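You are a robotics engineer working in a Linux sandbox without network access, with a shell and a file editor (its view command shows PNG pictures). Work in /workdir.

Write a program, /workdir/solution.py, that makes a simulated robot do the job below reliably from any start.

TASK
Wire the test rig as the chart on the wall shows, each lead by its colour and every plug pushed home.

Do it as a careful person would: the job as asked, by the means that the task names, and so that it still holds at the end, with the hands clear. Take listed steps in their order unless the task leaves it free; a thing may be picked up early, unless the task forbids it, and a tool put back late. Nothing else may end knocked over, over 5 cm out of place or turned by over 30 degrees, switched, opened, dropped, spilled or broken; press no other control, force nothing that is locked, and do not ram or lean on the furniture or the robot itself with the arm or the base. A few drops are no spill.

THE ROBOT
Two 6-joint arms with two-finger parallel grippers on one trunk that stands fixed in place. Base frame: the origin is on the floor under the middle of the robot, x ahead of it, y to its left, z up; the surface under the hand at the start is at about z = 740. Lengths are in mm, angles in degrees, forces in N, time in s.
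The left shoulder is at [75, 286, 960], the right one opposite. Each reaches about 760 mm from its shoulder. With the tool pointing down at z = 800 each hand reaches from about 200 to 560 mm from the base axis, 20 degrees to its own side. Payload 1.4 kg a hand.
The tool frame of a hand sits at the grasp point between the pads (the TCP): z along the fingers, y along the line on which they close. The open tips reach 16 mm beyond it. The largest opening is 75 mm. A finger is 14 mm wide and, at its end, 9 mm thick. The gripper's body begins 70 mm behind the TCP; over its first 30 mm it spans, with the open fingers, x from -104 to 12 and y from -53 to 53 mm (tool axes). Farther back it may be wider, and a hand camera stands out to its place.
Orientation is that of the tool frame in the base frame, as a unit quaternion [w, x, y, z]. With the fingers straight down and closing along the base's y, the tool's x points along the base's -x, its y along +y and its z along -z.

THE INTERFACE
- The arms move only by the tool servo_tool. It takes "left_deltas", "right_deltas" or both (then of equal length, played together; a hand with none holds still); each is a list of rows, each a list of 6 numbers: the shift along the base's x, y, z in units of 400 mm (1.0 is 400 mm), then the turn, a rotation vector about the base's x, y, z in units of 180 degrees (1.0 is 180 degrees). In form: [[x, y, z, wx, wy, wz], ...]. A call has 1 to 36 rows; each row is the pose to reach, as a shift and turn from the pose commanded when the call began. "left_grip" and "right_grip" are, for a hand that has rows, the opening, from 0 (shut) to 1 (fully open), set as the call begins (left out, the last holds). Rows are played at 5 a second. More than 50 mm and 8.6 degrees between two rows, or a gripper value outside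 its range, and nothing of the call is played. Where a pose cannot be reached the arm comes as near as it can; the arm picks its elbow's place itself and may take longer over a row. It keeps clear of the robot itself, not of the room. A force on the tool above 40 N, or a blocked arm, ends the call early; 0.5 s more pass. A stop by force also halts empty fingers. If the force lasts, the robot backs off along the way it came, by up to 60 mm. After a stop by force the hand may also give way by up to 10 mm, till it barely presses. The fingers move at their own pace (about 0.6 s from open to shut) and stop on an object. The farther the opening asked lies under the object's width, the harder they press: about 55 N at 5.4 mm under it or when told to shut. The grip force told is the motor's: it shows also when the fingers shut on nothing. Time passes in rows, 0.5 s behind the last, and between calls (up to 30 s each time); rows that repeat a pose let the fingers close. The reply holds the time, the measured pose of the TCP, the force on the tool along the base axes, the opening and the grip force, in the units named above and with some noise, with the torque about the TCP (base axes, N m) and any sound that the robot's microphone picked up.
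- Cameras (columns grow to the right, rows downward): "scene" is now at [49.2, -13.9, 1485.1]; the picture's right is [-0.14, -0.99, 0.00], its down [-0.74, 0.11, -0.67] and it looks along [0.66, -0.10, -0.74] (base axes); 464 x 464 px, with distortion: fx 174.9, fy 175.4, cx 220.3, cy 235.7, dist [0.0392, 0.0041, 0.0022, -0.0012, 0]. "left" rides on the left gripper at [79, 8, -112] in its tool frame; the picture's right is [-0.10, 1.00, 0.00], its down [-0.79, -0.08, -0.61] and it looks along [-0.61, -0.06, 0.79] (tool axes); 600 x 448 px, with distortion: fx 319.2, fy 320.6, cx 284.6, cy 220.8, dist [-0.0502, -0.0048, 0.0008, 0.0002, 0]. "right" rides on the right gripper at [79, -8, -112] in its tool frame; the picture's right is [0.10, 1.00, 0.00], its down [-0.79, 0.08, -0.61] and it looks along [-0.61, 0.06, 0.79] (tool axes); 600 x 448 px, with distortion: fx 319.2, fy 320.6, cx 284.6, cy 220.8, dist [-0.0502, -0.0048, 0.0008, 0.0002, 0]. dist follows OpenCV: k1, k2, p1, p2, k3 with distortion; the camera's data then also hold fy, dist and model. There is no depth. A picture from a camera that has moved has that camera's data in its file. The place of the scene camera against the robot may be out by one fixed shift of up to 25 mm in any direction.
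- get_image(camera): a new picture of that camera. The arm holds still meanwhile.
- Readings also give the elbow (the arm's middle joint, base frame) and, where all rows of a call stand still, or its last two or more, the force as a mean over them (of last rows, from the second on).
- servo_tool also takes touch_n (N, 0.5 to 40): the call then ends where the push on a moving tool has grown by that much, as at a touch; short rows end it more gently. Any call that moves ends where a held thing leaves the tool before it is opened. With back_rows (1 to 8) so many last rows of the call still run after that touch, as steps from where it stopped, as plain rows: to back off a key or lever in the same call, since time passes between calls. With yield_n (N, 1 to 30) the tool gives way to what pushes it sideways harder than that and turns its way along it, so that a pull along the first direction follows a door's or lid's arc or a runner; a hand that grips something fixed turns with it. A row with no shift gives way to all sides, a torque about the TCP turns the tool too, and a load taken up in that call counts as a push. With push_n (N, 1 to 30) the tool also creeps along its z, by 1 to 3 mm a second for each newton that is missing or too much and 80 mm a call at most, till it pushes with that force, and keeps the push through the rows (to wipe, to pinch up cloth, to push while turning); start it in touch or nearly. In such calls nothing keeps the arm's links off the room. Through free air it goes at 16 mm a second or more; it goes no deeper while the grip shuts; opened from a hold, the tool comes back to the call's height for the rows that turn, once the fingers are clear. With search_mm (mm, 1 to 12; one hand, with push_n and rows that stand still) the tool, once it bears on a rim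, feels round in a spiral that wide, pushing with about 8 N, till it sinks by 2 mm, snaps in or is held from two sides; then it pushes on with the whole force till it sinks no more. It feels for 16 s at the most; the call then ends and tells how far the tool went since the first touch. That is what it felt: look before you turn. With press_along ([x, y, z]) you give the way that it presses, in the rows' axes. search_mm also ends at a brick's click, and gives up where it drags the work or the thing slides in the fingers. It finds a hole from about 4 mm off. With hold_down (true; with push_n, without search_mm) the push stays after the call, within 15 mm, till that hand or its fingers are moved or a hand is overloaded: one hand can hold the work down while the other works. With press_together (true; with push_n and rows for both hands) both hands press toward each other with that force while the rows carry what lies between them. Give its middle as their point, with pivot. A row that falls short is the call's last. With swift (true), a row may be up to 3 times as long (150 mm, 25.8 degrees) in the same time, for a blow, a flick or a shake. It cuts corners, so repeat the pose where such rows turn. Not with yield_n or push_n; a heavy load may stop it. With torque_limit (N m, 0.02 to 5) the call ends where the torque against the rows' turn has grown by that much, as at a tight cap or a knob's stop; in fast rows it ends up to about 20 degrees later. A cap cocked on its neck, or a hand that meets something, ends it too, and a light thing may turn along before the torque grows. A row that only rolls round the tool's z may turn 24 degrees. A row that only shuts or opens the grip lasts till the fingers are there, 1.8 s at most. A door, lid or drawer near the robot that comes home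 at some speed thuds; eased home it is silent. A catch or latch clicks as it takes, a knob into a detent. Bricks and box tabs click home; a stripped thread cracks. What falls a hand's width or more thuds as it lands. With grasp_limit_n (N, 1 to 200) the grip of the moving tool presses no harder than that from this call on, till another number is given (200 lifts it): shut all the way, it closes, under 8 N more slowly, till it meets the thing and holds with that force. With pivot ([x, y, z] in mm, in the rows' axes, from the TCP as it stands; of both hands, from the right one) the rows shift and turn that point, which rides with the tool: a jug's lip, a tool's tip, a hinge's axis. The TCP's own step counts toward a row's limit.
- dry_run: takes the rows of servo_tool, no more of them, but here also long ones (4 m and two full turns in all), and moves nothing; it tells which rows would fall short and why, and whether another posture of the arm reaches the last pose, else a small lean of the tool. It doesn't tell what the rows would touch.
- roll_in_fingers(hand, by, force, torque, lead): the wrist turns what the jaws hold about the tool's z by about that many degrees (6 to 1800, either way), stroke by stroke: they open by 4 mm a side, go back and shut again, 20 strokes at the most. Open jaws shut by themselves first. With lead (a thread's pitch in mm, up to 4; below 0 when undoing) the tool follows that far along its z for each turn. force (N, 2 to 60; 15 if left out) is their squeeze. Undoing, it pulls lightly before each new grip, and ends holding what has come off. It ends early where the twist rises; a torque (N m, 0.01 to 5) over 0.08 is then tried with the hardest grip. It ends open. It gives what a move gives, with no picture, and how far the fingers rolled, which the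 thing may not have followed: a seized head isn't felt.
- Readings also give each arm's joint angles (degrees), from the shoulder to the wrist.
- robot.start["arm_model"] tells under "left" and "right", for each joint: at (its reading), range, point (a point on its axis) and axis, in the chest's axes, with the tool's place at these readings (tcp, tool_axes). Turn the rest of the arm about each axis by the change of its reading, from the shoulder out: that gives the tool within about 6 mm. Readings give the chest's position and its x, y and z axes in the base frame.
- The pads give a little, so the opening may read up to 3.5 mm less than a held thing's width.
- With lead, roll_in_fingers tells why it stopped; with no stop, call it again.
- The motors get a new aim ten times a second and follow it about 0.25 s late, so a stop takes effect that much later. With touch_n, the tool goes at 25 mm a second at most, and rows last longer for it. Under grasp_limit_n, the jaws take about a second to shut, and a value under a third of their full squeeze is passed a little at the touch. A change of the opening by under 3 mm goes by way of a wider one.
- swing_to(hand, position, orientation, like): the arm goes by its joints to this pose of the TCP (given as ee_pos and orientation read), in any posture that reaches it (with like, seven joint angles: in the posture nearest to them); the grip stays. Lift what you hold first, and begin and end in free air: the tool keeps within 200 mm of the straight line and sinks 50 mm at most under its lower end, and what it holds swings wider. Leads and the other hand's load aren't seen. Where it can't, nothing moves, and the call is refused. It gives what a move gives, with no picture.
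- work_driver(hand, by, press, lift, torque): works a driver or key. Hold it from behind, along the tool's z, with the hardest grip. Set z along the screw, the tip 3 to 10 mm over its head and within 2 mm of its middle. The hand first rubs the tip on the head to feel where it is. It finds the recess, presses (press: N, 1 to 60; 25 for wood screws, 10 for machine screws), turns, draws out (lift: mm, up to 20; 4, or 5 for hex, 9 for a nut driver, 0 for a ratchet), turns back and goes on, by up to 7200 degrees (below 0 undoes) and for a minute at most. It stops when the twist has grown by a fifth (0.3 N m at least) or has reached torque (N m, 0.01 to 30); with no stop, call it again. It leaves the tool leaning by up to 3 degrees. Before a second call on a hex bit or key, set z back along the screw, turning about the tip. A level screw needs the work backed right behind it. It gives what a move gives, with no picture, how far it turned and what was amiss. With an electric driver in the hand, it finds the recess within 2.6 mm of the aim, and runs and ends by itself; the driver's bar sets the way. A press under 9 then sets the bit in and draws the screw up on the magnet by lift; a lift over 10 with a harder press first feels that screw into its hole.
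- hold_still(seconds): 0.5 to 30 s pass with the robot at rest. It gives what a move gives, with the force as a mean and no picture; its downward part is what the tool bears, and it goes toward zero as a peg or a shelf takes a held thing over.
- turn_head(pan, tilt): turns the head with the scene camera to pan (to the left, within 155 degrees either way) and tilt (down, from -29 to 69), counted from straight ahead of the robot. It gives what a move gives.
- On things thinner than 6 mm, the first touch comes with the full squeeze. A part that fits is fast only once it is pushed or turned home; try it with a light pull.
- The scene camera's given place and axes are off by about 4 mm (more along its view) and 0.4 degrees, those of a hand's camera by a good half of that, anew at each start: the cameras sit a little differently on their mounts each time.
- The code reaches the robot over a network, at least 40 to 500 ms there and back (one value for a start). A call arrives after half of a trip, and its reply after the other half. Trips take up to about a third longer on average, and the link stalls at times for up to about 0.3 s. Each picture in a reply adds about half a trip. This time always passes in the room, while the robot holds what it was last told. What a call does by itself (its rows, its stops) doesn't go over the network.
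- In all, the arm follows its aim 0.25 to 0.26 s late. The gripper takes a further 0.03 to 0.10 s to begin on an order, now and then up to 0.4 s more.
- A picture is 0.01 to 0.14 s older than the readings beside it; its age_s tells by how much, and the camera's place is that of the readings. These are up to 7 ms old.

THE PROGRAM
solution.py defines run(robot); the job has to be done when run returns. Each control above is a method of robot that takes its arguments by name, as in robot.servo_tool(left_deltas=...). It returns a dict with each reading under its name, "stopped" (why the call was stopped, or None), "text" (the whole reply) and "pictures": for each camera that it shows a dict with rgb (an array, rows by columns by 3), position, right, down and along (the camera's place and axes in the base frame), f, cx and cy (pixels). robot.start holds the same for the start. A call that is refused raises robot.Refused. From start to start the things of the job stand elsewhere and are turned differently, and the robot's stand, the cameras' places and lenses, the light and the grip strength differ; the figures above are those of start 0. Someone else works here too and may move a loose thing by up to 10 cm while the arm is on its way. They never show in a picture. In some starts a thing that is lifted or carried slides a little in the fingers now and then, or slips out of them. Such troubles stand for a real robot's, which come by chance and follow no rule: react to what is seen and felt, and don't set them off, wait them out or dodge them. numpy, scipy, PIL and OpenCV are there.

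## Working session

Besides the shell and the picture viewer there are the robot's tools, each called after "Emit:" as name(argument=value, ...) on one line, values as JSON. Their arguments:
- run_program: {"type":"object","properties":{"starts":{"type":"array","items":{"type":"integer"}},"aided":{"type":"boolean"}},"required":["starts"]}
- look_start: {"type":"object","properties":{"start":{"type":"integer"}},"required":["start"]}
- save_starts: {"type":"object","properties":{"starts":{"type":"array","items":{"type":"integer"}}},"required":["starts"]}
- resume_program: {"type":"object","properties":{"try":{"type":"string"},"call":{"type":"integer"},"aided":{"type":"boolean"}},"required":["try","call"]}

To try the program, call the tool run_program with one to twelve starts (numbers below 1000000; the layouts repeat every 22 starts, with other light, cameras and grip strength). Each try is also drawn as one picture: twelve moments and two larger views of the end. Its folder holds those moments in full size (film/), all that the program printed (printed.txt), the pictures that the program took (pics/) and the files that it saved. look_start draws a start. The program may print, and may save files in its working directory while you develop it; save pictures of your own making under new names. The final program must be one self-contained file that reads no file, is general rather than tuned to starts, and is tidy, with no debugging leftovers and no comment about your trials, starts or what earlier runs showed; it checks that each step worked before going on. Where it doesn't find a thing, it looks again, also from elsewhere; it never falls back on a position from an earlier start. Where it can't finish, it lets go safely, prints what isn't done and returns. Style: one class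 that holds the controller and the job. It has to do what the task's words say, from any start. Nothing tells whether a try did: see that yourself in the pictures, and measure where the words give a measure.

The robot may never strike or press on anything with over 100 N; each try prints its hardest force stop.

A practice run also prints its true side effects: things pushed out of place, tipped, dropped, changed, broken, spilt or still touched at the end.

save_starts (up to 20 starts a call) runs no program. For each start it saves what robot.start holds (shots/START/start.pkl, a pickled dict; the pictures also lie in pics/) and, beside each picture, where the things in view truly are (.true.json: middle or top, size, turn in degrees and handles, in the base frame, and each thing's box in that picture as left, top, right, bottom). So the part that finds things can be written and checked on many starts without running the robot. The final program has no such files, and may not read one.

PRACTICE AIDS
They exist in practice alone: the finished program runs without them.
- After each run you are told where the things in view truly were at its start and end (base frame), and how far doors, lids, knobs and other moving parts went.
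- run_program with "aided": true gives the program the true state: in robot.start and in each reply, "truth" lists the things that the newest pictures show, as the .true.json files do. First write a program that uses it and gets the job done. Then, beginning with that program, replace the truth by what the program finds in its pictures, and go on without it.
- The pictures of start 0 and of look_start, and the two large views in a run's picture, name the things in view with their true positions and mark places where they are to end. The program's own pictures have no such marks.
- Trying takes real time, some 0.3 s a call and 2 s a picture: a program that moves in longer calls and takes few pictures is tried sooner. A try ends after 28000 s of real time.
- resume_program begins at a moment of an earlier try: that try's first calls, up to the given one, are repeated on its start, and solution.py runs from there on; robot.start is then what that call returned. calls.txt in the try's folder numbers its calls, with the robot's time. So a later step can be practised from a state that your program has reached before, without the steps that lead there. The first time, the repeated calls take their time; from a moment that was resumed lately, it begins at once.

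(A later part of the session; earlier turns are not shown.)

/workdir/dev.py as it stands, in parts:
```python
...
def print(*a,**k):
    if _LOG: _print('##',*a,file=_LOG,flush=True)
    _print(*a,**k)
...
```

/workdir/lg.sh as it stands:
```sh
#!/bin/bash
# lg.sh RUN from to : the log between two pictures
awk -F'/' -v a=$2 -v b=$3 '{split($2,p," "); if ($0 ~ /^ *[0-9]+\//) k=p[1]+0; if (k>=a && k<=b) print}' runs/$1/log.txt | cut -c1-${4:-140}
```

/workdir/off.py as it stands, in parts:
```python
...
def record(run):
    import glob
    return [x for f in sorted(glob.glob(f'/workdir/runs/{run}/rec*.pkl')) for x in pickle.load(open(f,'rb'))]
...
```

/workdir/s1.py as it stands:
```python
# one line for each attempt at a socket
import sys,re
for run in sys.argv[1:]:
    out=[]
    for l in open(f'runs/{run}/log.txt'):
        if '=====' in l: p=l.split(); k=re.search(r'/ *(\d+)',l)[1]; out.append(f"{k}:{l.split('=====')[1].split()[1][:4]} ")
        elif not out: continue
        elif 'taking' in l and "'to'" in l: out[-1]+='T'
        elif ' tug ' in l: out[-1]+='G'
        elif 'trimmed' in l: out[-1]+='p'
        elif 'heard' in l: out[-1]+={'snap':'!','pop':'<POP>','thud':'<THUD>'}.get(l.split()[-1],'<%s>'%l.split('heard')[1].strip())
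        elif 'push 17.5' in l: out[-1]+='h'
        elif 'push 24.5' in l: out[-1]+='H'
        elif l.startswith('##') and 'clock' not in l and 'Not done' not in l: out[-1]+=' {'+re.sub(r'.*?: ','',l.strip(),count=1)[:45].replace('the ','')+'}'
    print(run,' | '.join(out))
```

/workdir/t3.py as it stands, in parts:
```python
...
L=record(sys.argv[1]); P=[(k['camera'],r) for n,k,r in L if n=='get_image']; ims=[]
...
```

Emit:
run_program(starts=[142,164,152,140,151,148,138,143,145,146,133,135], aided=true)

```text
start 142: the program ran to its end; ended at 1878 s after 821 calls; force stops 2, the hardest at 40 N; side effects: none; picture: runs/041_start142/film.png
truly, at the start (base frame, mm): red lead middle [250.0, 184.0, 743.0]; red plug middle [248.0, 359.0, 746.0], turned 0.0 degrees; red plug middle [251.0, 9.0, 746.0], turned -180.0 degrees; yellow lead middle [292.0, 174.0, 743.0]; yellow plug middle [281.0, 350.0, 746.0], turned 4.0 degrees; yellow plug middle [304.0, -2.0, 746.0], turned -176.0 degrees; blue lead middle [391.0, 59.0, 743.0]; blue plug middle [364.0, 233.0, 746.0], turned 9.0 degrees; blue plug middle [418.0, -116.0, 746.0], turned -171.0 degrees; green lead middle [217.0, -279.0, 743.0]; green plug middle [245.0, -104.0, 746.0], turned -9.0 degrees; green plug middle [189.0, -453.0, 746.0], turned 171.0 degrees; white lead middle [372.0, -187.0, 744.0]; white plug middle [347.0, -14.0, 746.0], turned 12.0 degrees; white plug middle [417.0, -356.0, 746.0], turned -168.0 degrees; purple lead middle [388.0, -287.0, 743.0]
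truly, at the end (base frame, mm): red lead middle [377.0, 196.0, 771.0]; red plug middle [444.0, 322.0, 782.0], turned -89.0 degrees; red plug middle [444.0, 70.0, 782.0], turned -90.0 degrees; yellow lead middle [376.0, 116.0, 772.0]; yellow plug middle [445.0, 240.0, 782.0], turned -90.0 degrees; yellow plug middle [445.0, -9.0, 782.0], turned -91.0 degrees; blue lead middle [355.0, 97.0, 761.0]; blue plug middle [445.0, 158.0, 782.0], turned -90.0 degrees; blue plug middle [445.0, 30.0, 782.0], turned -91.0 degrees; green lead middle [358.0, -175.0, 767.0]; green plug middle [446.0, -90.0, 782.0], turned -90.0 degrees; green plug middle [445.0, -258.0, 781.0], turned -90.0 degrees; white lead middle [371.0, -237.0, 775.0]; white plug middle [443.0, -130.0, 782.0], turned -90.0 degrees; white plug middle [443.0, -340.0, 782.0], turned -89.0 degrees; purple lead middle [395.0, -298.0, 772.0]
purple plug for SOUND: something holds the purple plug back
purple plug for SOUND: the fingers did not get around the purple plug
green plug for SERVO: the fingers did not shut on the green lead alone
green plug for SERVO: the fingers did not shut on the green lead alone
green plug for D: the fingers did not get around the green plug
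green plug for D: the fingers did not get around the green plug
purple plug for SOUND: the fingers did not shut on the purple plug alone
purple plug for SOUND: the fingers did not shut on the purple lead alone
While looking at SERVO: the arm was stopped: stopped in row 3 (right hand): the arm was blocked (forearm on something outside); the commanded pose is now the measured one
green plug for SERVO: the arm was stopped: stopped in row 1 (right hand): the force on the tool passed its limit at 40 N (the readings are from after the stop); the commanded pose is now the measured one
green plug for SERVO: the arm was stopped: stopped in row 1 (right hand): the force on the tool passed its limit at 40 N (the readings are from after the stop); the commanded pose is now the measured one
purple plug for SOUND: the purple plug does not sit right in the fingers
All plugs are home.
clock 1877.4 calls 821 pics 258 real 1631

start 164: the program ran to its end; ended at 989 s after 521 calls; force stops 0; side effects: none; picture: runs/041_start164/film.png
truly, at the start (base frame, mm): red lead middle [250.0, 184.0, 743.0]; red plug middle [248.0, 359.0, 746.0], turned 1.0 degrees; red plug middle [251.0, 9.0, 746.0], turned -179.0 degrees; yellow lead middle [292.0, 175.0, 743.0]; yellow plug middle [281.0, 350.0, 746.0], turned 4.0 degrees; yellow plug middle [304.0, -2.0, 746.0], turned -176.0 degrees; blue lead middle [391.0, 59.0, 743.0]; blue plug middle [364.0, 233.0, 746.0], turned 9.0 degrees; blue plug middle [418.0, -116.0, 746.0], turned -171.0 degrees; green lead middle [217.0, -279.0, 743.0]; green plug middle [245.0, -104.0, 746.0], turned -9.0 degrees; green plug middle [189.0, -453.0, 746.0], turned 171.0 degrees; white lead middle [372.0, -187.0, 744.0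]; white plug middle [347.0, -14.0, 746.0], turned 12.0 degrees; white plug middle [417.0, -356.0, 746.0], turned -168.0 degrees; purple lead middle [388.0, -287.0, 743.0]
truly, at the end (base frame, mm): red lead middle [377.0, 195.0, 771.0]; red plug middle [443.0, 322.0, 783.0], turned -88.0 degrees; red plug middle [444.0, 70.0, 782.0], turned -90.0 degrees; yellow lead middle [376.0, 116.0, 773.0]; yellow plug middle [445.0, 240.0, 782.0], turned -90.0 degrees; yellow plug middle [445.0, -9.0, 782.0], turned -91.0 degrees; blue lead middle [355.0, 97.0, 761.0]; blue plug middle [445.0, 158.0, 782.0], turned -90.0 degrees; blue plug middle [445.0, 30.0, 782.0], turned -90.0 degrees; green lead middle [358.0, -174.0, 765.0]; green plug middle [445.0, -90.0, 782.0], turned -90.0 degrees; green plug middle [445.0, -258.0, 782.0], turned -90.0 degrees; white lead middle [374.0, -252.0, 768.0]; white plug middle [444.0, -130.0, 782.0], turned -90.0 degrees; white plug middle [443.0, -340.0, 781.0], turned -89.0 degrees; purple lead middle [380.0, -292.0, 761.0]
All plugs are home.
clock 989.2 calls 521 pics 153 real 1001

start 152: the program ran to its end; ended at 1101 s after 527 calls; force stops 0; side effects: none; picture: runs/041_start152/film.png
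truly, at the start (base frame, mm): red lead middle [241.0, 193.0, 743.0]; red plug middle [252.0, 368.0, 746.0], turned -4.0 degrees; red plug middle [230.0, 19.0, 746.0], turned 176.0 degrees; yellow lead middle [194.0, 86.0, 743.0]; yellow plug middle [204.0, 262.0, 746.0], turned -3.0 degrees; yellow plug middle [184.0, -90.0, 746.0], turned 177.0 degrees; blue lead middle [324.0, 154.0, 743.0]; blue plug middle [345.0, 329.0, 746.0], turned -7.0 degrees; blue plug middle [302.0, -22.0, 746.0], turned 173.0 degrees; green lead middle [240.0, -246.0, 743.0]; green plug middle [254.0, -70.0, 746.0], turned -5.0 degrees; green plug middle [226.0, -422.0, 746.0], turned 175.0 degrees; white lead middle [333.0, -187.0, 743.0]; white plug middle [345.0, -13.0, 746.0], turned -4.0 degrees; white plug middle [321.0, -361.0, 746.0], turned 176.0 degrees; purple lead middle [407.0, -185.0, 743.0]
truly, at the end (base frame, mm): red lead middle [377.0, 195.0, 770.0]; red plug middle [443.0, 322.0, 782.0], turned -89.0 degrees; red plug middle [444.0, 70.0, 782.0], turned -90.0 degrees; yellow lead middle [377.0, 116.0, 770.0]; yellow plug middle [445.0, 240.0, 782.0], turned -90.0 degrees; yellow plug middle [445.0, -10.0, 782.0], turned -90.0 degrees; blue lead middle [356.0, 99.0, 760.0]; blue plug middle [445.0, 158.0, 782.0], turned -90.0 degrees; blue plug middle [445.0, 30.0, 782.0], turned -90.0 degrees; green lead middle [361.0, -180.0, 763.0]; green plug middle [446.0, -90.0, 782.0], turned -90.0 degrees; green plug middle [446.0, -258.0, 782.0], turned -90.0 degrees; white lead middle [366.0, -238.0, 766.0]; white plug middle [443.0, -130.0, 783.0], turned -89.0 degrees; white plug middle [444.0, -340.0, 782.0], turned -90.0 degrees; purple lead middle [382.0, -292.0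, 767.0]
purple plug for SOUND: the fingers did not get around the purple plug
All plugs are home.
clock 1101.0 calls 527 pics 154 real 1022

start 140: the program ran to its end; ended at 1996 s after 942 calls; force stops 0; side effects: none; picture: runs/041_start140/film.png
truly, at the start (base frame, mm): red lead middle [269.0, -11.0, 743.0]; red plug middle [239.0, 161.0, 746.0], turned 10.0 degrees; red plug middle [300.0, -183.0, 746.0], turned -170.0 degrees; yellow lead middle [400.0, 81.0, 744.0]; yellow plug middle [461.0, 245.0, 746.0], turned -16.0 degrees; yellow plug middle [355.0, -87.0, 746.0], turned 174.0 degrees; blue lead middle [426.0, 86.0, 743.0]; blue plug middle [401.0, 262.0, 746.0], turned 1.0 degrees; blue plug middle [448.0, -90.0, 746.0], turned -177.0 degrees; green lead middle [276.0, -389.0, 743.0]; green plug middle [252.0, -214.0, 746.0], turned 8.0 degrees; green plug middle [300.0, -564.0, 746.0], turned -172.0 degrees; white lead middle [456.0, -357.0, 743.0]; white plug middle [438.0, -183.0, 746.0], turned 6.0 degrees; white plug middle [473.0, -530.0, 746.0], turned -174.0 degrees; purple lead middle [408.0, -302.0, 743.0]
truly, at the end (base frame, mm): red lead middle [426.0, 99.0, 767.0]; red plug middle [493.0, 222.0, 782.0], turned -89.0 degrees; red plug middle [493.0, -29.0, 782.0], turned -92.0 degrees; yellow lead middle [410.0, 35.0, 763.0]; yellow plug middle [495.0, 140.0, 782.0], turned -90.0 degrees; yellow plug middle [322.0, -92.0, 748.0], turned 180.0 degrees; blue lead middle [408.0, -12.0, 763.0]; blue plug middle [495.0, 59.0, 782.0], turned -91.0 degrees; blue plug middle [495.0, -71.0, 782.0], turned -87.0 degrees; green lead middle [409.0, -274.0, 764.0]; green plug middle [495.0, -190.0, 783.0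], turned -90.0 degrees; green plug middle [496.0, -358.0, 782.0], turned -90.0 degrees; white lead middle [418.0, -334.0, 763.0]; white plug middle [493.0, -230.0, 782.0], turned -90.0 degrees; white plug middle [494.0, -440.0, 782.0], turned -91.0 degrees; purple lead middle [428.0, -397.0, 767.0]
yellow plug for B: the arm was stopped: out of reach
yellow plug for B: the yellow plug does not come to lie well
yellow plug for B: the yellow plug does not come to lie well
yellow plug for B: the fingers did not shut on the yellow plug alone
yellow plug for B: the yellow plug does not come to lie well
yellow plug for B: the yellow plug does not come to lie well
Not done: the yellow plug is not home in B
clock 1996.3 calls 942 pics 262 real 1720

start 151: the program ran to its end; ended at 1055 s after 502 calls; force stops 0; side effects: none; picture: runs/041_start151/film.png
truly, at the start (base frame, mm): red lead middle [227.0, 189.0, 743.0]; red plug middle [244.0, 363.0, 746.0], turned -6.0 degrees; red plug middle [210.0, 15.0, 746.0], turned 174.0 degrees; yellow lead middle [355.0, 115.0, 747.0]; yellow plug middle [310.0, 287.0, 746.0], turned 15.0 degrees; yellow plug middle [399.0, -55.0, 746.0], turned -165.0 degrees; blue lead middle [369.0, 192.0, 743.0]; blue plug middle [356.0, 368.0, 746.0], turned 4.0 degrees; blue plug middle [381.0, 16.0, 746.0], turned -176.0 degrees; green lead middle [218.0, -258.0, 743.0]; green plug middle [248.0, -84.0, 746.0], turned -9.0 degrees; green plug middle [189.0, -432.0, 746.0], turned 171.0 degrees; white lead middle [304.0, -178.0, 743.0]; white plug middle [327.0, -5.0, 746.0], turned -7.0 degrees; white plug middle [281.0, -351.0, 746.0], turned 173.0 degrees; purple lead middle [355.0, -250.0, 743.0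]
truly, at the end (base frame, mm): red lead middle [380.0, 195.0, 764.0]; red plug middle [444.0, 322.0, 782.0], turned -90.0 degrees; red plug middle [444.0, 70.0, 782.0], turned -91.0 degrees; yellow lead middle [381.0, 117.0, 761.0]; yellow plug middle [445.0, 240.0, 782.0], turned -90.0 degrees; yellow plug middle [445.0, -9.0, 782.0], turned -91.0 degrees; blue lead middle [355.0, 98.0, 763.0]; blue plug middle [445.0, 158.0, 782.0], turned -90.0 degrees; blue plug middle [445.0, 30.0, 783.0], turned -90.0 degrees; green lead middle [358.0, -174.0, 765.0]; green plug middle [445.0, -90.0, 783.0], turned -89.0 degrees; green plug middle [445.0, -258.0, 783.0], turned -90.0 degrees; white lead middle [367.0, -237.0, 764.0]; white plug middle [443.0, -130.0, 783.0], turned -89.0 degrees; white plug middle [444.0, -340.0, 782.0], turned -90.0 degrees; purple lead middle [379.0, -296.0, 765.0]
While pushing: the arm was stopped: stopped in row 15 (left hand): the arm was blocked (hand on something outside); the commanded pose is now the measured one
All plugs are home.
clock 1054.9 calls 502 pics 139 real 1038

start 148: the program ran to its end; ended at 1384 s after 581 calls; force stops 0; side effects: none; picture: runs/041_start148/film.png
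truly, at the start (base frame, mm): red lead middle [207.0, 85.0, 743.0]; red plug middle [219.0, 259.0, 746.0], turned -4.0 degrees; red plug middle [194.0, -90.0, 746.0], turned 176.0 degrees; yellow lead middle [290.0, 142.0, 743.0]; yellow plug middle [313.0, 316.0, 746.0], turned -7.0 degrees; yellow plug middle [267.0, -34.0, 746.0], turned 173.0 degrees; blue lead middle [399.0, 124.0, 743.0]; blue plug middle [410.0, 300.0, 746.0], turned -4.0 degrees; blue plug middle [387.0, -52.0, 746.0], turned 176.0 degrees; green lead middle [230.0, -343.0, 743.0]; green plug middle [243.0, -167.0, 746.0], turned -4.0 degrees; green plug middle [217.0, -519.0, 746.0], turned 176.0 degrees; white lead middle [365.0, -236.0, 744.0]; white plug middle [317.0, -69.0, 746.0], turned 16.0 degrees; white plug middle [415.0, -403.0, 747.0], turned -163.0 degrees; purple lead middle [382.0, -319.0, 743.0]
truly, at the end (base frame, mm): red lead middle [377.0, 145.0, 774.0]; red plug middle [443.0, 272.0, 783.0], turned -89.0 degrees; red plug middle [444.0, 20.0, 782.0], turned -90.0 degrees; yellow lead middle [377.0, 65.0, 771.0]; yellow plug middle [445.0, 190.0, 782.0], turned -89.0 degrees; yellow plug middle [445.0, -60.0, 782.0], turned -91.0 degrees; blue lead middle [355.0, 47.0, 761.0]; blue plug middle [445.0, 108.0, 782.0], turned -90.0 degrees; blue plug middle [445.0, -20.0, 782.0], turned -90.0 degrees; green lead middle [356.0, -237.0, 765.0]; green plug middle [445.0, -141.0, 782.0], turned -86.0 degrees; green plug middle [445.0, -308.0, 782.0], turned -90.0 degrees; white lead middle [403.0, -282.0, 770.0]; white plug middle [444.0, -180.0, 782.0], turned -90.0 degrees; white plug middle [444.0, -390.0, 782.0], turned -90.0 degrees; purple lead middle [381.0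, -347.0, 765.0]
purple plug for SOUND: the plug is not home
purple plug for SOUND: the plug is not home
While pushing: the arm was stopped: stopped in row 19 (right hand): the arm was blocked; the commanded pose is now the measured one
All plugs are home.
clock 1383.3 calls 581 pics 163 real 1243

start 138: the program ran to its end; ended at 1127 s after 508 calls; force stops 0; side effects: none; picture: runs/041_start138/film.png
truly, at the start (base frame, mm): red lead middle [207.0, 88.0, 743.0]; red plug middle [210.0, 262.0, 746.0], turned -1.0 degrees; red plug middle [204.0, -87.0, 746.0], turned 179.0 degrees; yellow lead middle [282.0, 65.0, 743.0]; yellow plug middle [269.0, 241.0, 746.0], turned 4.0 degrees; yellow plug middle [295.0, -111.0, 746.0], turned -176.0 degrees; blue lead middle [340.0, 82.0, 743.0]; blue plug middle [325.0, 258.0, 746.0], turned 5.0 degrees; blue plug middle [355.0, -94.0, 746.0], turned -175.0 degrees; green lead middle [211.0, -357.0, 743.0]; green plug middle [196.0, -181.0, 746.0], turned 5.0 degrees; green plug middle [225.0, -533.0, 746.0], turned -175.0 degrees; white lead middle [303.0, -402.0, 743.0]; white plug middle [311.0, -228.0, 746.0], turned -2.0 degrees; white plug middle [296.0, -576.0, 746.0], turned 178.0 degrees; purple lead middle [380.0, -396.0, 743.0]
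truly, at the end (base frame, mm): red lead middle [377.0, 95.0, 773.0]; red plug middle [444.0, 222.0, 782.0], turned -90.0 degrees; red plug middle [444.0, -30.0, 782.0], turned -91.0 degrees; yellow lead middle [377.0, 15.0, 771.0]; yellow plug middle [445.0, 140.0, 782.0], turned -90.0 degrees; yellow plug middle [445.0, -110.0, 782.0], turned -90.0 degrees; blue lead middle [355.0, -3.0, 761.0]; blue plug middle [445.0, 58.0, 782.0], turned -91.0 degrees; blue plug middle [445.0, -70.0, 782.0], turned -90.0 degrees; green lead middle [358.0, -275.0, 765.0]; green plug middle [445.0, -190.0, 782.0], turned -89.0 degrees; green plug middle [445.0, -358.0, 783.0], turned -90.0 degrees; white lead middle [366.0, -337.0, 765.0]; white plug middle [444.0, -230.0, 782.0], turned -90.0 degrees; white plug middle [443.0, -440.0, 782.0], turned -91.0 degrees; purple lead middle [379.0, -397.0, 768.0]
blue plug for SONAR: the blue plug is not where it was seen
red plug for POWER: the fingers did not shut on the red lead alone
All plugs are home.
clock 1127.1 calls 508 pics 146 real 1052

start 143: the program ran to its end; ended at 875 s after 435 calls; force stops 1, the hardest at 40 N; side effects: none; picture: runs/041_start143/film.png
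truly, at the start (base frame, mm): red lead middle [215.0, 160.0, 743.0]; red plug middle [243.0, -12.0, 746.0], turned -171.0 degrees; yellow lead middle [277.0, 156.0, 743.0]; yellow plug middle [277.0, 333.0, 746.0], turned 0.0 degrees; yellow plug middle [277.0, -20.0, 746.0], turned 180.0 degrees; blue lead middle [398.0, 122.0, 743.0]; blue plug middle [394.0, 298.0, 746.0], turned 1.0 degrees; blue plug middle [401.0, -55.0, 746.0], turned -179.0 degrees; green lead middle [213.0, -274.0, 743.0]; green plug middle [188.0, -99.0, 746.0], turned 8.0 degrees; green plug middle [237.0, -448.0, 746.0], turned -172.0 degrees; white lead middle [274.0, -263.0, 743.0]; white plug middle [265.0, -89.0, 746.0], turned 3.0 degrees; white plug middle [284.0, -437.0, 746.0], turned -177.0 degrees; purple lead middle [351.0, -270.0, 743.0]; purple plug middle [313.0, -97.0, 746.0], turned 12.0 degrees
truly, at the end (base frame, mm): red lead middle [375.0, 195.0, 771.0]; red plug middle [443.0, 322.0, 782.0], turned -89.0 degrees; red plug middle [444.0, 70.0, 782.0], turned -91.0 degrees; yellow lead middle [382.0, 111.0, 773.0]; yellow plug middle [445.0, 240.0, 782.0], turned -90.0 degrees; yellow plug middle [445.0, -10.0, 782.0], turned -91.0 degrees; blue lead middle [355.0, 98.0, 761.0]; blue plug middle [445.0, 158.0, 782.0], turned -90.0 degrees; blue plug middle [445.0, 31.0, 782.0], turned -91.0 degrees; green lead middle [358.0, -176.0, 765.0]; green plug middle [445.0, -90.0, 782.0], turned -88.0 degrees; green plug middle [445.0, -258.0, 782.0], turned -89.0 degrees; white lead middle [366.0, -237.0, 765.0]; white plug middle [443.0, -130.0, 782.0], turned -89.0 degrees; white plug middle [444.0, -340.0, 782.0], turned -90.0 degrees; purple lead middle [379.0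, -297.0, 767.0]
While leaning the hand: the arm was stopped: stopped in row 5 (left hand): the force on the tool passed its limit at 40 N (the readings are from after the stop); the commanded pose is now the measured one
All plugs are home.
clock 875.0 calls 435 pics 124 real 872

start 145: the program ran to its end; ended at 1013 s after 477 calls; force stops 0; side effects: none; picture: runs/041_start145/film.png
truly, at the start (base frame, mm): red lead middle [217.0, 39.0, 743.0]; red plug middle [224.0, 214.0, 746.0], turned -2.0 degrees; red plug middle [210.0, -136.0, 746.0], turned 178.0 degrees; yellow lead middle [287.0, 107.0, 743.0]; yellow plug middle [275.0, 283.0, 746.0], turned 4.0 degrees; yellow plug middle [299.0, -69.0, 746.0], turned -176.0 degrees; blue lead middle [394.0, 117.0, 743.0]; blue plug middle [391.0, 293.0, 746.0], turned 1.0 degrees; blue plug middle [396.0, -59.0, 746.0], turned -179.0 degrees; green lead middle [233.0, -334.0, 743.0]; green plug middle [256.0, -159.0, 746.0], turned -8.0 degrees; green plug middle [210.0, -509.0, 746.0], turned 172.0 degrees; white lead middle [283.0, -335.0, 743.0]; white plug middle [313.0, -163.0, 746.0], turned -10.0 degrees; white plug middle [253.0, -507.0, 746.0], turned 170.0 degrees; purple lead middle [372.0, -332.0, 743.0]
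truly, at the end (base frame, mm): red lead middle [377.0, 145.0, 770.0]; red plug middle [443.0, 272.0, 781.0], turned -91.0 degrees; red plug middle [443.0, 21.0, 781.0], turned -91.0 degrees; yellow lead middle [375.0, 65.0, 770.0]; yellow plug middle [445.0, 189.0, 782.0], turned -87.0 degrees; yellow plug middle [445.0, -59.0, 782.0], turned -91.0 degrees; blue lead middle [355.0, 49.0, 761.0]; blue plug middle [445.0, 109.0, 782.0], turned -91.0 degrees; blue plug middle [445.0, -20.0, 782.0], turned -91.0 degrees; green lead middle [358.0, -225.0, 764.0]; green plug middle [445.0, -140.0, 782.0], turned -89.0 degrees; green plug middle [445.0, -308.0, 782.0], turned -90.0 degrees; white lead middle [366.0, -287.0, 766.0]; white plug middle [443.0, -180.0, 783.0], turned -89.0 degrees; white plug middle [443.0, -390.0, 782.0], turned -91.0 degrees; purple lead middle [379.0, -347.0, 768.0]
red plug for POWER: the arm was stopped: stopped in row 6 (left hand): the held thing left the tool; the commanded pose is now the measured one
All plugs are home.
clock 1013.2 calls 477 pics 136 real 1009

start 146: the program ran to its end; ended at 1029 s after 445 calls; force stops 0; side effects: none; picture: runs/041_start146/film.png
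truly, at the start (base frame, mm): red lead middle [199.0, 175.0, 743.0]; red plug middle [211.0, 349.0, 746.0], turned -4.0 degrees; red plug middle [186.0, 1.0, 746.0], turned 176.0 degrees; yellow lead middle [360.0, 115.0, 744.0]; yellow plug middle [312.0, 285.0, 746.0], turned 16.0 degrees; yellow plug middle [408.0, -55.0, 746.0], turned -164.0 degrees; blue lead middle [371.0, 163.0, 743.0]; blue plug middle [387.0, 339.0, 746.0], turned -5.0 degrees; blue plug middle [354.0, -12.0, 746.0], turned 177.0 degrees; green lead middle [240.0, -270.0, 743.0]; green plug middle [228.0, -93.0, 746.0], turned 4.0 degrees; green plug middle [252.0, -446.0, 746.0], turned -176.0 degrees; white lead middle [306.0, -232.0, 743.0]; white plug middle [303.0, -57.0, 746.0], turned 1.0 degrees; white plug middle [308.0, -406.0, 746.0], turned -179.0 degrees; purple lead middle [351.0, -294.0, 743.0]
truly, at the end (base frame, mm): red lead middle [377.0, 195.0, 772.0]; red plug middle [443.0, 322.0, 781.0], turned -90.0 degrees; red plug middle [443.0, 70.0, 783.0], turned -92.0 degrees; yellow lead middle [378.0, 114.0, 769.0]; yellow plug middle [444.0, 240.0, 783.0], turned -90.0 degrees; yellow plug middle [445.0, -10.0, 782.0], turned -90.0 degrees; blue lead middle [358.0, 103.0, 761.0]; blue plug middle [446.0, 158.0, 782.0], turned -90.0 degrees; blue plug middle [445.0, 30.0, 782.0], turned -90.0 degrees; green lead middle [359.0, -176.0, 763.0]; green plug middle [445.0, -90.0, 782.0], turned -89.0 degrees; green plug middle [445.0, -258.0, 782.0], turned -90.0 degrees; white lead middle [366.0, -238.0, 761.0]; white plug middle [443.0, -130.0, 782.0], turned -90.0 degrees; white plug middle [443.0, -340.0, 781.0], turned -90.0 degrees; purple lead middle [379.0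, -297.0, 766.0]
All plugs are home.
clock 1028.5 calls 445 pics 126 real 954

start 133: the program ran to its end; ended at 882 s after 410 calls; force stops 0; side effects: none; picture: runs/041_start133/film.png
truly, at the start (base frame, mm): red lead middle [233.0, 205.0, 743.0]; red plug middle [233.0, 380.0, 746.0], turned 0.0 degrees; red plug middle [233.0, 30.0, 746.0], turned -180.0 degrees; yellow lead middle [335.0, 202.0, 743.0]; yellow plug middle [316.0, 377.0, 746.0], turned 6.0 degrees; yellow plug middle [355.0, 26.0, 746.0], turned -174.0 degrees; blue lead middle [426.0, 195.0, 743.0]; blue plug middle [452.0, 370.0, 746.0], turned -8.0 degrees; blue plug middle [401.0, 21.0, 746.0], turned 172.0 degrees; green lead middle [293.0, -207.0, 743.0]; green plug middle [298.0, -31.0, 746.0], turned -2.0 degrees; green plug middle [288.0, -384.0, 746.0], turned 178.0 degrees; white lead middle [352.0, -243.0, 743.0]; white plug middle [364.0, -69.0, 746.0], turned -4.0 degrees; white plug middle [340.0, -417.0, 746.0], turned 176.0 degrees; purple lead middle [439.0, -228.0, 743.0]
truly, at the end (base frame, mm): red lead middle [425.0, 244.0, 771.0]; red plug middle [494.0, 372.0, 782.0], turned -89.0 degrees; red plug middle [494.0, 120.0, 782.0], turned -91.0 degrees; yellow lead middle [432.0, 160.0, 773.0]; yellow plug middle [495.0, 290.0, 782.0], turned -90.0 degrees; yellow plug middle [495.0, 40.0, 783.0], turned -91.0 degrees; blue lead middle [405.0, 146.0, 761.0]; blue plug middle [495.0, 208.0, 782.0], turned -90.0 degrees; blue plug middle [496.0, 80.0, 782.0], turned -90.0 degrees; green lead middle [408.0, -125.0, 765.0]; green plug middle [495.0, -40.0, 782.0], turned -90.0 degrees; green plug middle [495.0, -208.0, 782.0],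 turned -90.0 degrees; white lead middle [416.0, -188.0, 765.0]; white plug middle [493.0, -80.0, 782.0], turned -89.0 degrees; white plug middle [493.0, -290.0, 782.0], turned -90.0 degrees; purple lead middle [429.0, -247.0, 767.0]
All plugs are home.
clock 881.8 calls 410 pics 117 real 885

start 135: the program ran to its end; ended at 950 s after 438 calls; force stops 0; side effects: none; picture: runs/041_start135/film.png
truly, at the start (base frame, mm): red lead middle [301.0, -16.0, 743.0]; red plug middle [299.0, 159.0, 746.0], turned 1.0 degrees; red plug middle [303.0, -191.0, 746.0], turned -179.0 degrees; yellow lead middle [456.0, 6.0, 746.0]; yellow plug middle [469.0, 182.0, 746.0], turned -5.0 degrees; yellow plug middle [441.0, -170.0, 746.0], turned 175.0 degrees; blue lead middle [408.0, 81.0, 743.0]; blue plug middle [375.0, 254.0, 746.0], turned 11.0 degrees; blue plug middle [442.0, -93.0, 746.0], turned -169.0 degrees; green lead middle [259.0, -380.0, 743.0]; green plug middle [257.0, -204.0, 746.0], turned 0.0 degrees; green plug middle [260.0, -557.0, 746.0], turned -180.0 degrees; white lead middle [339.0, -304.0, 743.0]; white plug middle [338.0, -130.0, 746.0], turned 0.0 degrees; white plug middle [340.0, -479.0, 746.0], turned -180.0 degrees; purple lead middle [410.0, -365.0, 743.0]
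truly, at the end (base frame, mm): red lead middle [427.0, 97.0, 773.0]; red plug middle [493.0, 222.0, 783.0], turned -90.0 degrees; red plug middle [493.0, -29.0, 783.0], turned -93.0 degrees; yellow lead middle [429.0, 15.0, 767.0]; yellow plug middle [495.0, 140.0, 782.0], turned -90.0 degrees; yellow plug middle [495.0, -110.0, 782.0], turned -90.0 degrees; blue lead middle [404.0, -4.0, 764.0]; blue plug middle [495.0, 58.0, 782.0], turned -90.0 degrees; blue plug middle [495.0, -70.0, 782.0], turned -91.0 degrees; green lead middle [408.0, -274.0, 765.0]; green plug middle [495.0, -190.0, 783.0], turned -90.0 degrees; green plug middle [495.0, -358.0, 782.0], turned -91.0 degrees; white lead middle [416.0, -337.0, 765.0]; white plug middle [493.0, -230.0, 783.0], turned -89.0 degrees; white plug middle [493.0, -440.0, 782.0], turned -91.0 degrees; purple lead middle [430.0, -396.0, 769.0]
All plugs are home.
clock 950.0 calls 438 pics 123 real 912
```

```bash
cd /workdir && cp final.py solution.py; python s1.py $(ls runs | grep ^041); grep -n "===== yellow B" runs/041_start140/log.txt
```

```text
041_start133 13:SONA p!h | 20:A p!h | 27:JOYS p!h | 34:B p!h | 41:BATT p!h | 48:POWE p!hhH | 57:SPEA ph!H | 64:SOUN p!h | 71:CAME p!h | 78:USB p!h | 87:SERV p!h | 94:D pp!h {## All plugs are home.}
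041_start135 13:A Gp!h | 24:SONA p!h | 31:JOYS Gp!h | 41:B p!hhH | 50:BATT Tp!h | 60:POWE p!h | 67:SPEA p!h | 74:SOUN p!h | 81:CAME p!h | 88:USB p!h | 95:SERV p!h | 102:D p!h {## All plugs are home.}
041_start138 13:SONA  {blue plug is not where it was seen} | 15:SONA phH!h | 24:A p!h | 31:JOYS phH!h | 40:B p!h | 48:POWE G {fingers did not shut on red lead alon} | 51:POWE TTp!h | 66:BATT Tp!h | 80:SPEA p!h | 88:SOUN p!h | 96:CAME p!h | 103:USB p!h | 110:D GTp!h | 124:SERV p!h {## All plugs are home.}
041_start140 13:A p!h | 20:SONA p!h | 27:JOYS TTphHp!hhH | 48:B  {arm was stopped: out of reach} | 52:B  {yellow plug does not come to lie well} | 78:BATT Tp!h | 88:POWE p!h | 95:CAME Gp!hhH | 107:USB p!h | 114:SPEA p!h | 121:SOUN p!h | 128:SERV p!hhH | 137:D p!h | 144:B T {yellow plug does not come to lie well} | 180:B G {fingers did not shut on yellow plug a} | 187:B  {yellow plug does not come to lie well} | 211:B  {yellow plug does not come to lie well} | 249:SONA 
041_start142 13:A Tp!h | 27:SONA p!h | 34:BATT p!h | 41:POWE p!h | 48:JOYS p!h | 55:B p!h | 62:CAME p!h | 69:USB p!h | 76:SPEA p!h | 83:SOUN  {something holds purple plug back} | 92:SOUN  {fingers did not get around purple plu} | 100:SERV G {fingers did not shut on green lead al} | 103:SERV G {fingers did not shut on green lead al} | 106:D  {fingers did not get around green plug} | 114:D  {fingers did not get around green plug} | 122:SOUN T {fingers did not shut on purple plug a} | 139:SOUN G {fingers did not shut on purple lead a} | 142:SERV  {arm was stopped: stopped in row 3 (right }G {arm was stopped: stopped in row 1 (right } | 147:SERV G {arm was stopped: stopped in row 1 (right } | 150:D Tpp!h | 166:SOUN GGppp {purple plug does not sit right in fin}<POP> | 202:USB p!h | 213:SOUN GGTp!h | 234:SERV Tp!h {##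 All plugs are home.}
041_start143 13:A p!h | 20:SONA p!h | 27:JOYS p!h | 34:B p!h | 41:BATT GT {arm was stopped: stopped in row 5 (left h}p!h | 55:POWE p!h | 62:SPEA p!h | 69:SOUN p!h | 76:CAME p!h | 83:USB pp!h | 92:D Gp!h | 102:SERV pp!h {## All plugs are home.}
041_start145 13:A p!h | 20:SONA p!h | 27:JOYS p!h | 36:B p!h | 43:POWE G {arm was stopped: stopped in row 6 (left h} | 46:POWE TTpp!h | 65:BATT Tp!h | 75:SPEA p!h | 82:SOUN p!h | 89:CAME p!h | 96:USB p!h | 103:SERV Gpp!h | 115:D p!h {## All plugs are home.}
041_start146 13:SONA pp!h | 22:A p!h | 29:B p!h | 36:JOYS p!h | 43:POWE Gp!h | 53:BATT Tp!h | 63:SPEA p!h | 70:SOUN p!hhH | 79:CAME pp!h | 88:USB p!h | 95:D Tp!h | 106:SERV p!h {## All plugs are home.}
041_start148 13:SONA p!hhH | 22:A p!h | 29:JOYS p!h | 36:B p!h | 43:POWE Gp!h | 53:BATT Tp!h | 64:CAME p!h | 71:USB p!h | 78:SPEA ph!H | 85:SOUN phHhH {plug is not home} | 95:SOUN hH {plug is not home} | 99:SERV Tpph {arm was stopped: stopped in row 19 (right}p!h | 114:D p!h | 121:SOUN Tp!h | 147:USB hH {## All plugs are home.}
041_start151 13:POWE Tp!hhH | 27:BATT TphH!h | 39:B p!h | 46:JOYS ph {arm was stopped: stopped in row 15 (left }!h | 55:SONA p!h | 62:A p!h | 70:SPEA p!h | 77:SOUN phH!h | 87:CAME p!h | 94:USB p!h | 101:SERV GTppp!h | 119:D p!h {## All plugs are home.}
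041_start152 13:SONA p!h | 20:A p!h | 27:BATT p!h | 36:POWE p!hhH | 45:B Gp!h | 55:JOYS Tp!h | 67:SERV p!h | 74:D p!h | 81:SOUN T {fingers did not get around purple plu} | 90:SOUN GGph!HhH | 105:SPEA p!h | 112:CAME p!h | 119:USB p!h | 138:B hH {## All plugs are home.}
041_start164 13:A Tp!h | 25:SONA p!h | 32:BATT p!h | 39:POWE p!h | 46:JOYS p!h | 53:B p!h | 60:CAME p!h | 67:USB p!h | 74:SPEA p!h | 81:SOUN phHp!h | 92:SERV GTTpp!h | 113:D Tp!h | 137:USB hH {## All plugs are home.}
95: 167/ 48 ===== yellow B clock 352.9 real 281
105: 186/ 52 ===== yellow B clock 394.4 real 324
332: 552/144 ===== yellow B clock 1173.8 real 1100
389: 672/180 ===== yellow B clock 1410.7 real 1292
401: 696/187 ===== yellow B clock 1459.1 real 1327
445: 787/211 ===== yellow B clock 1669.6 real 1490
```

```bash
cd /workdir && sed -n '95,150p' runs/041_start140/log.txt | cut -c1-190; cat v.sh t3.py
```

```text
 167/ 48 ===== yellow B clock 352.9 real 281
 169/ 49 seen yellow [-174 48] [('[-174 53]', -100, '[1.02 0.00]')]
 169/ 49 taking yellow left [0 -45 0] 
 171/ 50   hover ('[-179.3 40.3 -32.9]', -102, '[0.92 0.64]')
 173/ 51   at [-180.3 40.1 -35.4] -102 0.58 miss [1.9 1.8 18.3]
 175/ 52   at [-180.1 40.2 -33.8] -103 0.71 miss [1.0 -0.4 1.3]
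 176/ 52   width 11.5 51.8
 177/ 52   tip over [-174 53] -100 1
   !! ["left hand out of reach, approached as far as the arm can: row 1 (row 1: the arm would meet the robot's body; short by 3.0 mm and 0.0 degrees)"]
## yellow plug for B: the arm was stopped: out of reach
 186/ 52 ===== yellow B clock 394.4 real 324
 189/ 53 seen yellow [-120 70] [('[-125 71]', -62, '[1.01 0.00]')]
 189/ 53 taking yellow left [0 -45 0] 
 191/ 54   hover ('[-126.3 63.2 -34.3]', -62, '[0.93 0.67]')
 193/ 55   at [-126.8 63.2 -31.9] -62 0.57 miss [2.8 1.1 11.7]
 195/ 56   at [-126.2 62.7 -30.7] -62 0.62 miss [-0.0 -0.8 -2.3]
 196/ 56   width 12.0 51.4
 197/ 56   tip over [-125 71] -62 -1
 204/ 57 seen yellow [-125 71] [('[-142 69]', -78, '[1.02 0.00]')]
 204/ 57 taking yellow left [0 -45 0] 
 206/ 58   hover ('[-145.6 62.4 -34.6]', -79, '[0.92 0.63]')
 208/ 59   at [-147.0 61.7 -35.5] -79 0.49 miss [-0.4 1.6 15.8]
 210/ 60   at [-146.1 61.6 -35.1] -79 0.64 miss [-0.3 0.1 0.5]
 211/ 60   width 11.6 51.7
 212/ 60   tip over [-150 10] -40 -1
 219/ 61 seen yellow [-150 10] [('[-165 20]', -87, '[1.03 0.00]')]
 219/ 61 taking yellow left [0 -45 0] 
 221/ 62   hover ('[-170.6 13.1 -35.2]', -89, '[0.94 0.67]')
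 223/ 63   at [-168.9 12.7 -35.7] -89 0.51 miss [-0.6 -3.6 13.6]
 225/ 64   at [-170.7 12.5 -35.5] -89 0.7 miss [1.2 1.6 1.4]
 226/ 64   width 11.8 52.0
 227/ 64   tip over [-120 70] -40 -1
 234/ 65 seen yellow [-120 70] [('[-150 46]', -78, '[0.94 0.00]')]
 234/ 65 taking yellow left [0 -45 0] 
 236/ 66   hover ('[-149.9 37.9 -36.2]', -78, '[0.93 0.60]')
 238/ 67   at [-150.3 38.5 -33.0] -78 0.65 miss [1.6 0.6 11.1]
 240/ 68   at [-150.3 39.7 -31.0] -78 0.72 miss [3.5 0.3 0.6]
 242/ 69   at [-149.4 40.0 -30.6] -78 0.64 miss [-1.2 -0.2 10.9]
 244/ 70   at [-150.2 40.4 -30.2] -78 0.73 miss [-1.4 1.4 -0.9]
 245/ 70   width 12.0 52.4
 246/ 70   tip over [-120 70] -40 -1
 253/ 71 seen yellow [-120 70] [('[-150 46]', -73, '[1.01 0.00]')]
 253/ 71 taking yellow left [0 -45 0] 
 255/ 72   hover ('[-152.7 38.9 -34.4]', -74, '[0.95 0.73]')
 257/ 73   at [-153.7 40.2 -32.6] -74 0.59 miss [2.5 0.7 11.5]
 259/ 74   at [-153.2 39.9 -35.5] -74 0.7 miss [0.9 -0.5 3.4]
 260/ 74   width 11.7 52.0
 261/ 74   tip over [-120 70] -40 -1
 268/ 75 seen yellow [-120 70] [('[-143 49]', -66, '[0.94 0.00]')]
 268/ 75 taking yellow left [0 -45 0] 
 270/ 76   hover ('[-145.5 41.4 -35.2]', -67, '[0.88 0.50]')
 272/ 77   at [-146.1 41.3 -32.4] -67 0.47 miss [-0.3 -0.4 10.2]
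 274/ 78   at [-147.1 41.6 -30.7] -68 0.6 miss [0.8 -0.6 -2.8]
 275/ 78   width 11.4 52.4
 276/ 78   tip over [-120 70] -40 -1
## yellow plug for B: the yellow plug does not come to lie well
#!/bin/bash
# v.sh RUN from to : short log without the insertion's details
./lg.sh $1 $2 $3 ${4:-170} | grep -v -E " push | rig |trimmed|before|inspect|chart| base | gap " | sed 's/np.float64//g; s/np.str_//g' | tr -d "'"
from off import *
from tools import mont
L=record(sys.argv[1]); P=[(k['camera'],r) for n,k,r in L if n=='get_image']; ims=[]
for j in eval(sys.argv[2]):
    c,r=P[j]; i=cv2.imdecode(np.frombuffer(r['pictures'][c]['rgb'],np.uint8),1)[:,:,::-1]
    i=np.ascontiguousarray((255*((i if c=='scene' else i[::-1,::-1])[:448]/255)**.7).astype(np.uint8)); cv2.putText(i,str(j),(5,30),0,1,(0,255,255),2); ims.append(i)
cv2.imwrite('tmp/a.png',mont(ims,3 if len(ims)>4 else 2,0.7 if len(ims)>4 else 1))
```

```bash
cd /workdir && python t3.py 041_start140 "[49,50,52,53,54,56,57,58,60]"; cat > t84.py <<'E'
from off import *
run,colour,a,b=sys.argv[1:5]; L=record(run)
for i in range(int(a),int(b)+1):
    n,k,r=L[i]
    T=[t for t in r.get('truth',[]) if t['name']==colour+' plug' and t['centre'][2]<778 or t['name']==colour+' plug' and t['centre'][0]<430]
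    h=[x for x in ('left','right') if x+'_deltas' in k or k.get('camera')==x]
    print(i,n,h and r.get(h[0]+'_ee_pos'),h and r.get(h[0]+'_grip_width'),[(t['centre'],t.get('yaw'),t.get('tilt')) for t in T])
E
python t84.py 041_start140 yellow 169 222
```

```text
169 get_image None None [([329.0, -100.0, 748.0], 135.0, 90)]
170 servo_tool [336.5, -89.3, 810.0] 29.9 [([329.0, -100.0, 748.0], 135.0, 90)]
171 get_image None None [([329.0, -100.0, 748.0], 135.0, 90)]
172 servo_tool [327.0, -105.3, 778.7] 29.9 [([329.0, -100.0, 748.0], 135.0, 90)]
173 get_image None None [([329.0, -100.0, 748.0], 135.0, 90)]
174 servo_tool [325.3, -103.6, 762.9] 30.0 [([329.0, -100.0, 748.0], 135.0, 90)]
175 get_image None None [([329.0, -100.0, 748.0], 135.0, 90)]
176 servo_tool [325.8, -103.9, 762.8] 11.5 [([328.0, -99.0, 749.0], 38.0, 90)]
177 servo_tool [332.8, -71.9, 764.5] 11.5 [([332.0, -69.0, 750.0], 14.0, 90)]
178 servo_tool [319.9, -89.9, 789.4] 11.5 [([331.0, -89.0, 773.0], 169.0, 91)]
179 servo_tool [319.8, -88.7, 785.7] 11.5 [([330.0, -88.0, 769.0], 169.0, 91)]
180 swing_to [] [] [([330.0, -88.0, 769.0], 169.0, 91)]
181 servo_tool [373.9, -77.2, 782.8] 11.5 [([382.0, -72.0, 766.0], 146.0, 91)]
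182 servo_tool [371.8, -79.6, 765.7] 11.5 [([382.0, -72.0, 749.0], 156.0, 91)]
183 servo_tool [372.8, -78.7, 765.8] 23.5 [([382.0, -75.0, 748.0], -128.0, 90)]
184 servo_tool [371.9, -78.5, 799.2] 23.5 [([380.0, -81.0, 748.0], -134.0, 90)]
185 servo_tool [371.5, -78.2, 799.2] 35.7 [([380.0, -82.0, 748.0], -138.0, 90)]
186 servo_tool [370.4, -77.7, 808.2] 35.7 [([380.0, -82.0, 748.0], -128.0, 90)]
187 servo_tool [371.2, -78.3, 850.4] 35.7 [([380.0, -82.0, 748.0], -142.0, 90)]
188 servo_tool [351.6, -96.2, 893.9] 0.0 [([380.0, -82.0, 748.0], -142.0, 90)]
189 get_image None None [([380.0, -82.0, 748.0], -142.0, 90)]
190 servo_tool [372.4, -75.0, 813.5] 30.3 [([380.0, -82.0, 748.0], -142.0, 90)]
191 get_image None None [([380.0, -82.0, 748.0], -142.0, 90)]
192 servo_tool [371.7, -85.3, 780.7] 30.3 [([380.0, -82.0, 748.0], -142.0, 90)]
193 get_image None None [([380.0, -82.0, 748.0], -142.0, 90)]
194 servo_tool [369.0, -84.0, 767.0] 30.3 [([380.0, -82.0, 748.0], -142.0, 90)]
195 get_image None None [([380.0, -82.0, 748.0], -142.0, 90)]
196 servo_tool [369.0, -83.8, 766.9] 12.0 [([378.0, -83.0, 749.0], 123.0, 90)]
197 servo_tool [357.1, -54.9, 769.4] 12.0 [([364.0, -55.0, 751.0], 33.0, 90)]
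198 servo_tool [374.9, -67.2, 784.3] 12.0 [([376.0, -73.0, 775.0], 29.0, 89)]
199 servo_tool [377.2, -68.9, 768.5] 12.0 [([378.0, -75.0, 759.0], 29.0, 89)]
200 servo_tool [375.7, -69.9, 770.8] 24.7 [([362.0, -83.0, 748.0], -156.0, 90)]
201 servo_tool [394.1, -59.8, 779.7] 24.7 [([362.0, -83.0, 748.0], -156.0, 90)]
202 servo_tool [394.4, -60.0, 846.9] 24.7 [([362.0, -83.0, 748.0], -156.0, 90)]
203 servo_tool [346.9, -99.6, 895.7] 0.2 [([362.0, -83.0, 748.0], -156.0, 90)]
204 get_image None None [([362.0, -83.0, 748.0], -156.0, 90)]
205 servo_tool [360.0, -74.1, 812.0] 30.1 [([362.0, -83.0, 748.0], -156.0, 90)]
206 get_image None None [([362.0, -83.0, 748.0], -156.0, 90)]
207 servo_tool [355.7, -82.8, 779.6] 30.1 [([362.0, -83.0, 748.0], -156.0, 90)]
208 get_image None None [([362.0, -83.0, 748.0], -156.0, 90)]
209 servo_tool [354.8, -83.2, 764.4] 30.1 [([362.0, -83.0, 748.0], -156.0, 90)]
210 get_image None None [([362.0, -83.0, 748.0], -156.0, 90)]
211 servo_tool [354.7, -83.4, 764.5] 11.6 [([361.0, -83.0, 749.0], -5.0, 90)]
212 servo_tool [351.6, -52.1, 767.3] 11.6 [([355.0, -54.0, 751.0], -1.0, 90)]
213 servo_tool [349.3, -131.3, 791.0] 11.6 [([358.0, -134.0, 776.0], 51.0, 90)]
214 servo_tool [346.3, -133.0, 771.3] 11.6 [([356.0, -134.0, 756.0], 50.0, 89)]
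215 servo_tool [345.1, -136.1, 776.4] 23.7 [([339.0, -141.0, 749.0], 95.0, 93)]
216 servo_tool [359.0, -117.7, 783.1] 23.7 [([339.0, -131.0, 748.0], 148.0, 90)]
217 servo_tool [357.3, -116.3, 852.7] 23.7 [([339.0, -131.0, 748.0], 148.0, 90)]
218 servo_tool [280.2, -161.1, 912.4] 0.2 [([339.0, -131.0, 748.0], 148.0, 90)]
219 get_image None None [([339.0, -131.0, 748.0], 148.0, 90)]
220 servo_tool [339.2, -124.6, 814.7] 29.9 [([339.0, -131.0, 748.0], 148.0, 90)]
221 get_image None None [([339.0, -131.0, 748.0], 148.0, 90)]
222 servo_tool [331.1, -132.1, 778.1] 29.9 [([339.0, -131.0, 748.0], 148.0, 90)]
```

View /workdir/tmp/a.png

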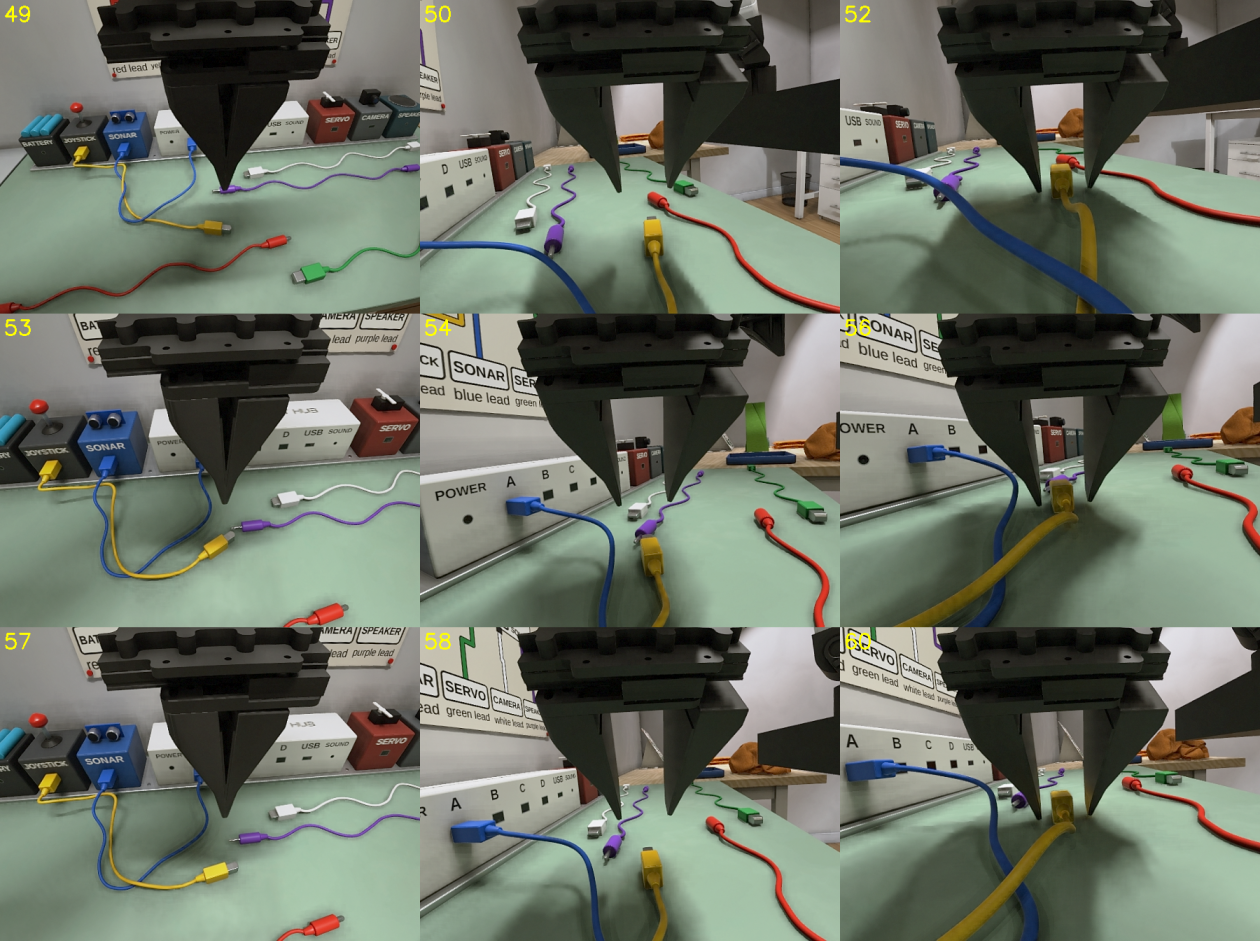

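```bash
cd /workdir && grep -c "tip over" runs/*/log.txt | grep -v ":0"; for r in $(grep -l "tip over" runs/0[34]*/log.txt | grep -v 041_start140); do echo $r; grep -E "tip over|width|=====|taking" $r | grep -B3 -A3 "tip over" | cut -c1-120; done; sed -n '46,94p' runs/041_start140/log.txt | grep -vE " rig | push | gap |inspect" | cut -c1-150; grep -h "width 1[12]\.\|taking" runs/0[34]*/log.txt | grep -B1 "width 1[12]\." | grep -E "taking (blue|yellow|green|white)" | wc -l
```

```text
runs/041_start140/log.txt:27
  88/ 30   hover ('[-41.5 309.7 -35.4]', 110, '[0.72 0.55]')
  90/ 31   at [-40.5 311.3 -35.8] 113 0.6 miss [-1.2 2.3 13.4]
  92/ 32   at [-42.0 311.2 -36.2] 113 0.5 miss [-0.1 0.9 -0.2]
  93/ 32   width 11.4 52.2
  93/ 32   tip over [-120 290] 70 -1
 100/ 33 seen yellow [-120 290] [('[-103 319]', 120, '[1.00 0.00]'), ('[-161 45]', -84, '[0.98 0.00]')]
 102/ 34 taking yellow left [3 12 -24] ('to', '[-120 290]', 40, True)
 104/ 35   hover ('[-106.8 321.1 -36.6]', 115, '[1.02 0.69]')
 106/ 36   at [-107.0 321.3 -36.7] 115 0.52 miss [0.6 1.6 13.4]
 108/ 37   at [-107.7 321.3 -36.5] 115 0.49 miss [0.9 0.6 -0.7]
 109/ 37   width 11.8 51.4
 110/ 37   tip over [-120 290] 40 -1
 117/ 38 seen yellow [-120 290] [('[-117 309]', 74, '[1.06 0.00]'), ('[-174 48]', -101, '[0.98 0.00]')]
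 117/ 38 taking yellow left [-4 -45 -9] 
 119/ 39   hover None
 121/ 40   at [-117.4 308.8 -36.6] 74 None miss [-1.6 0.6 13.6]
 123/ 41   at [-114.7 308.1 -37.1] 72 0.6 miss [-1.8 2.0 2.5]
 124/ 41   width 15.5 51.9
 129/ 43   held 0.86 31 [0.0 6.2 16.4]
 129/ 43   before [-7.8 -0.9 0.3]
 132/ 43   trimmed [0.8 -0.3 2.6] T[481 140 793] -89.0 74
 141/ 45   held 1.0 50 [-0.3 0.2 -0.7]
 141/ 45   before [-6.2 -2.2 2.5]
 145/ 45   trimmed [1.5 -0.2 4.0] T[481 140 786] -90.0 92
 148/ 45   heard snap
 158/ 47   width 15.6 52.2
42
```

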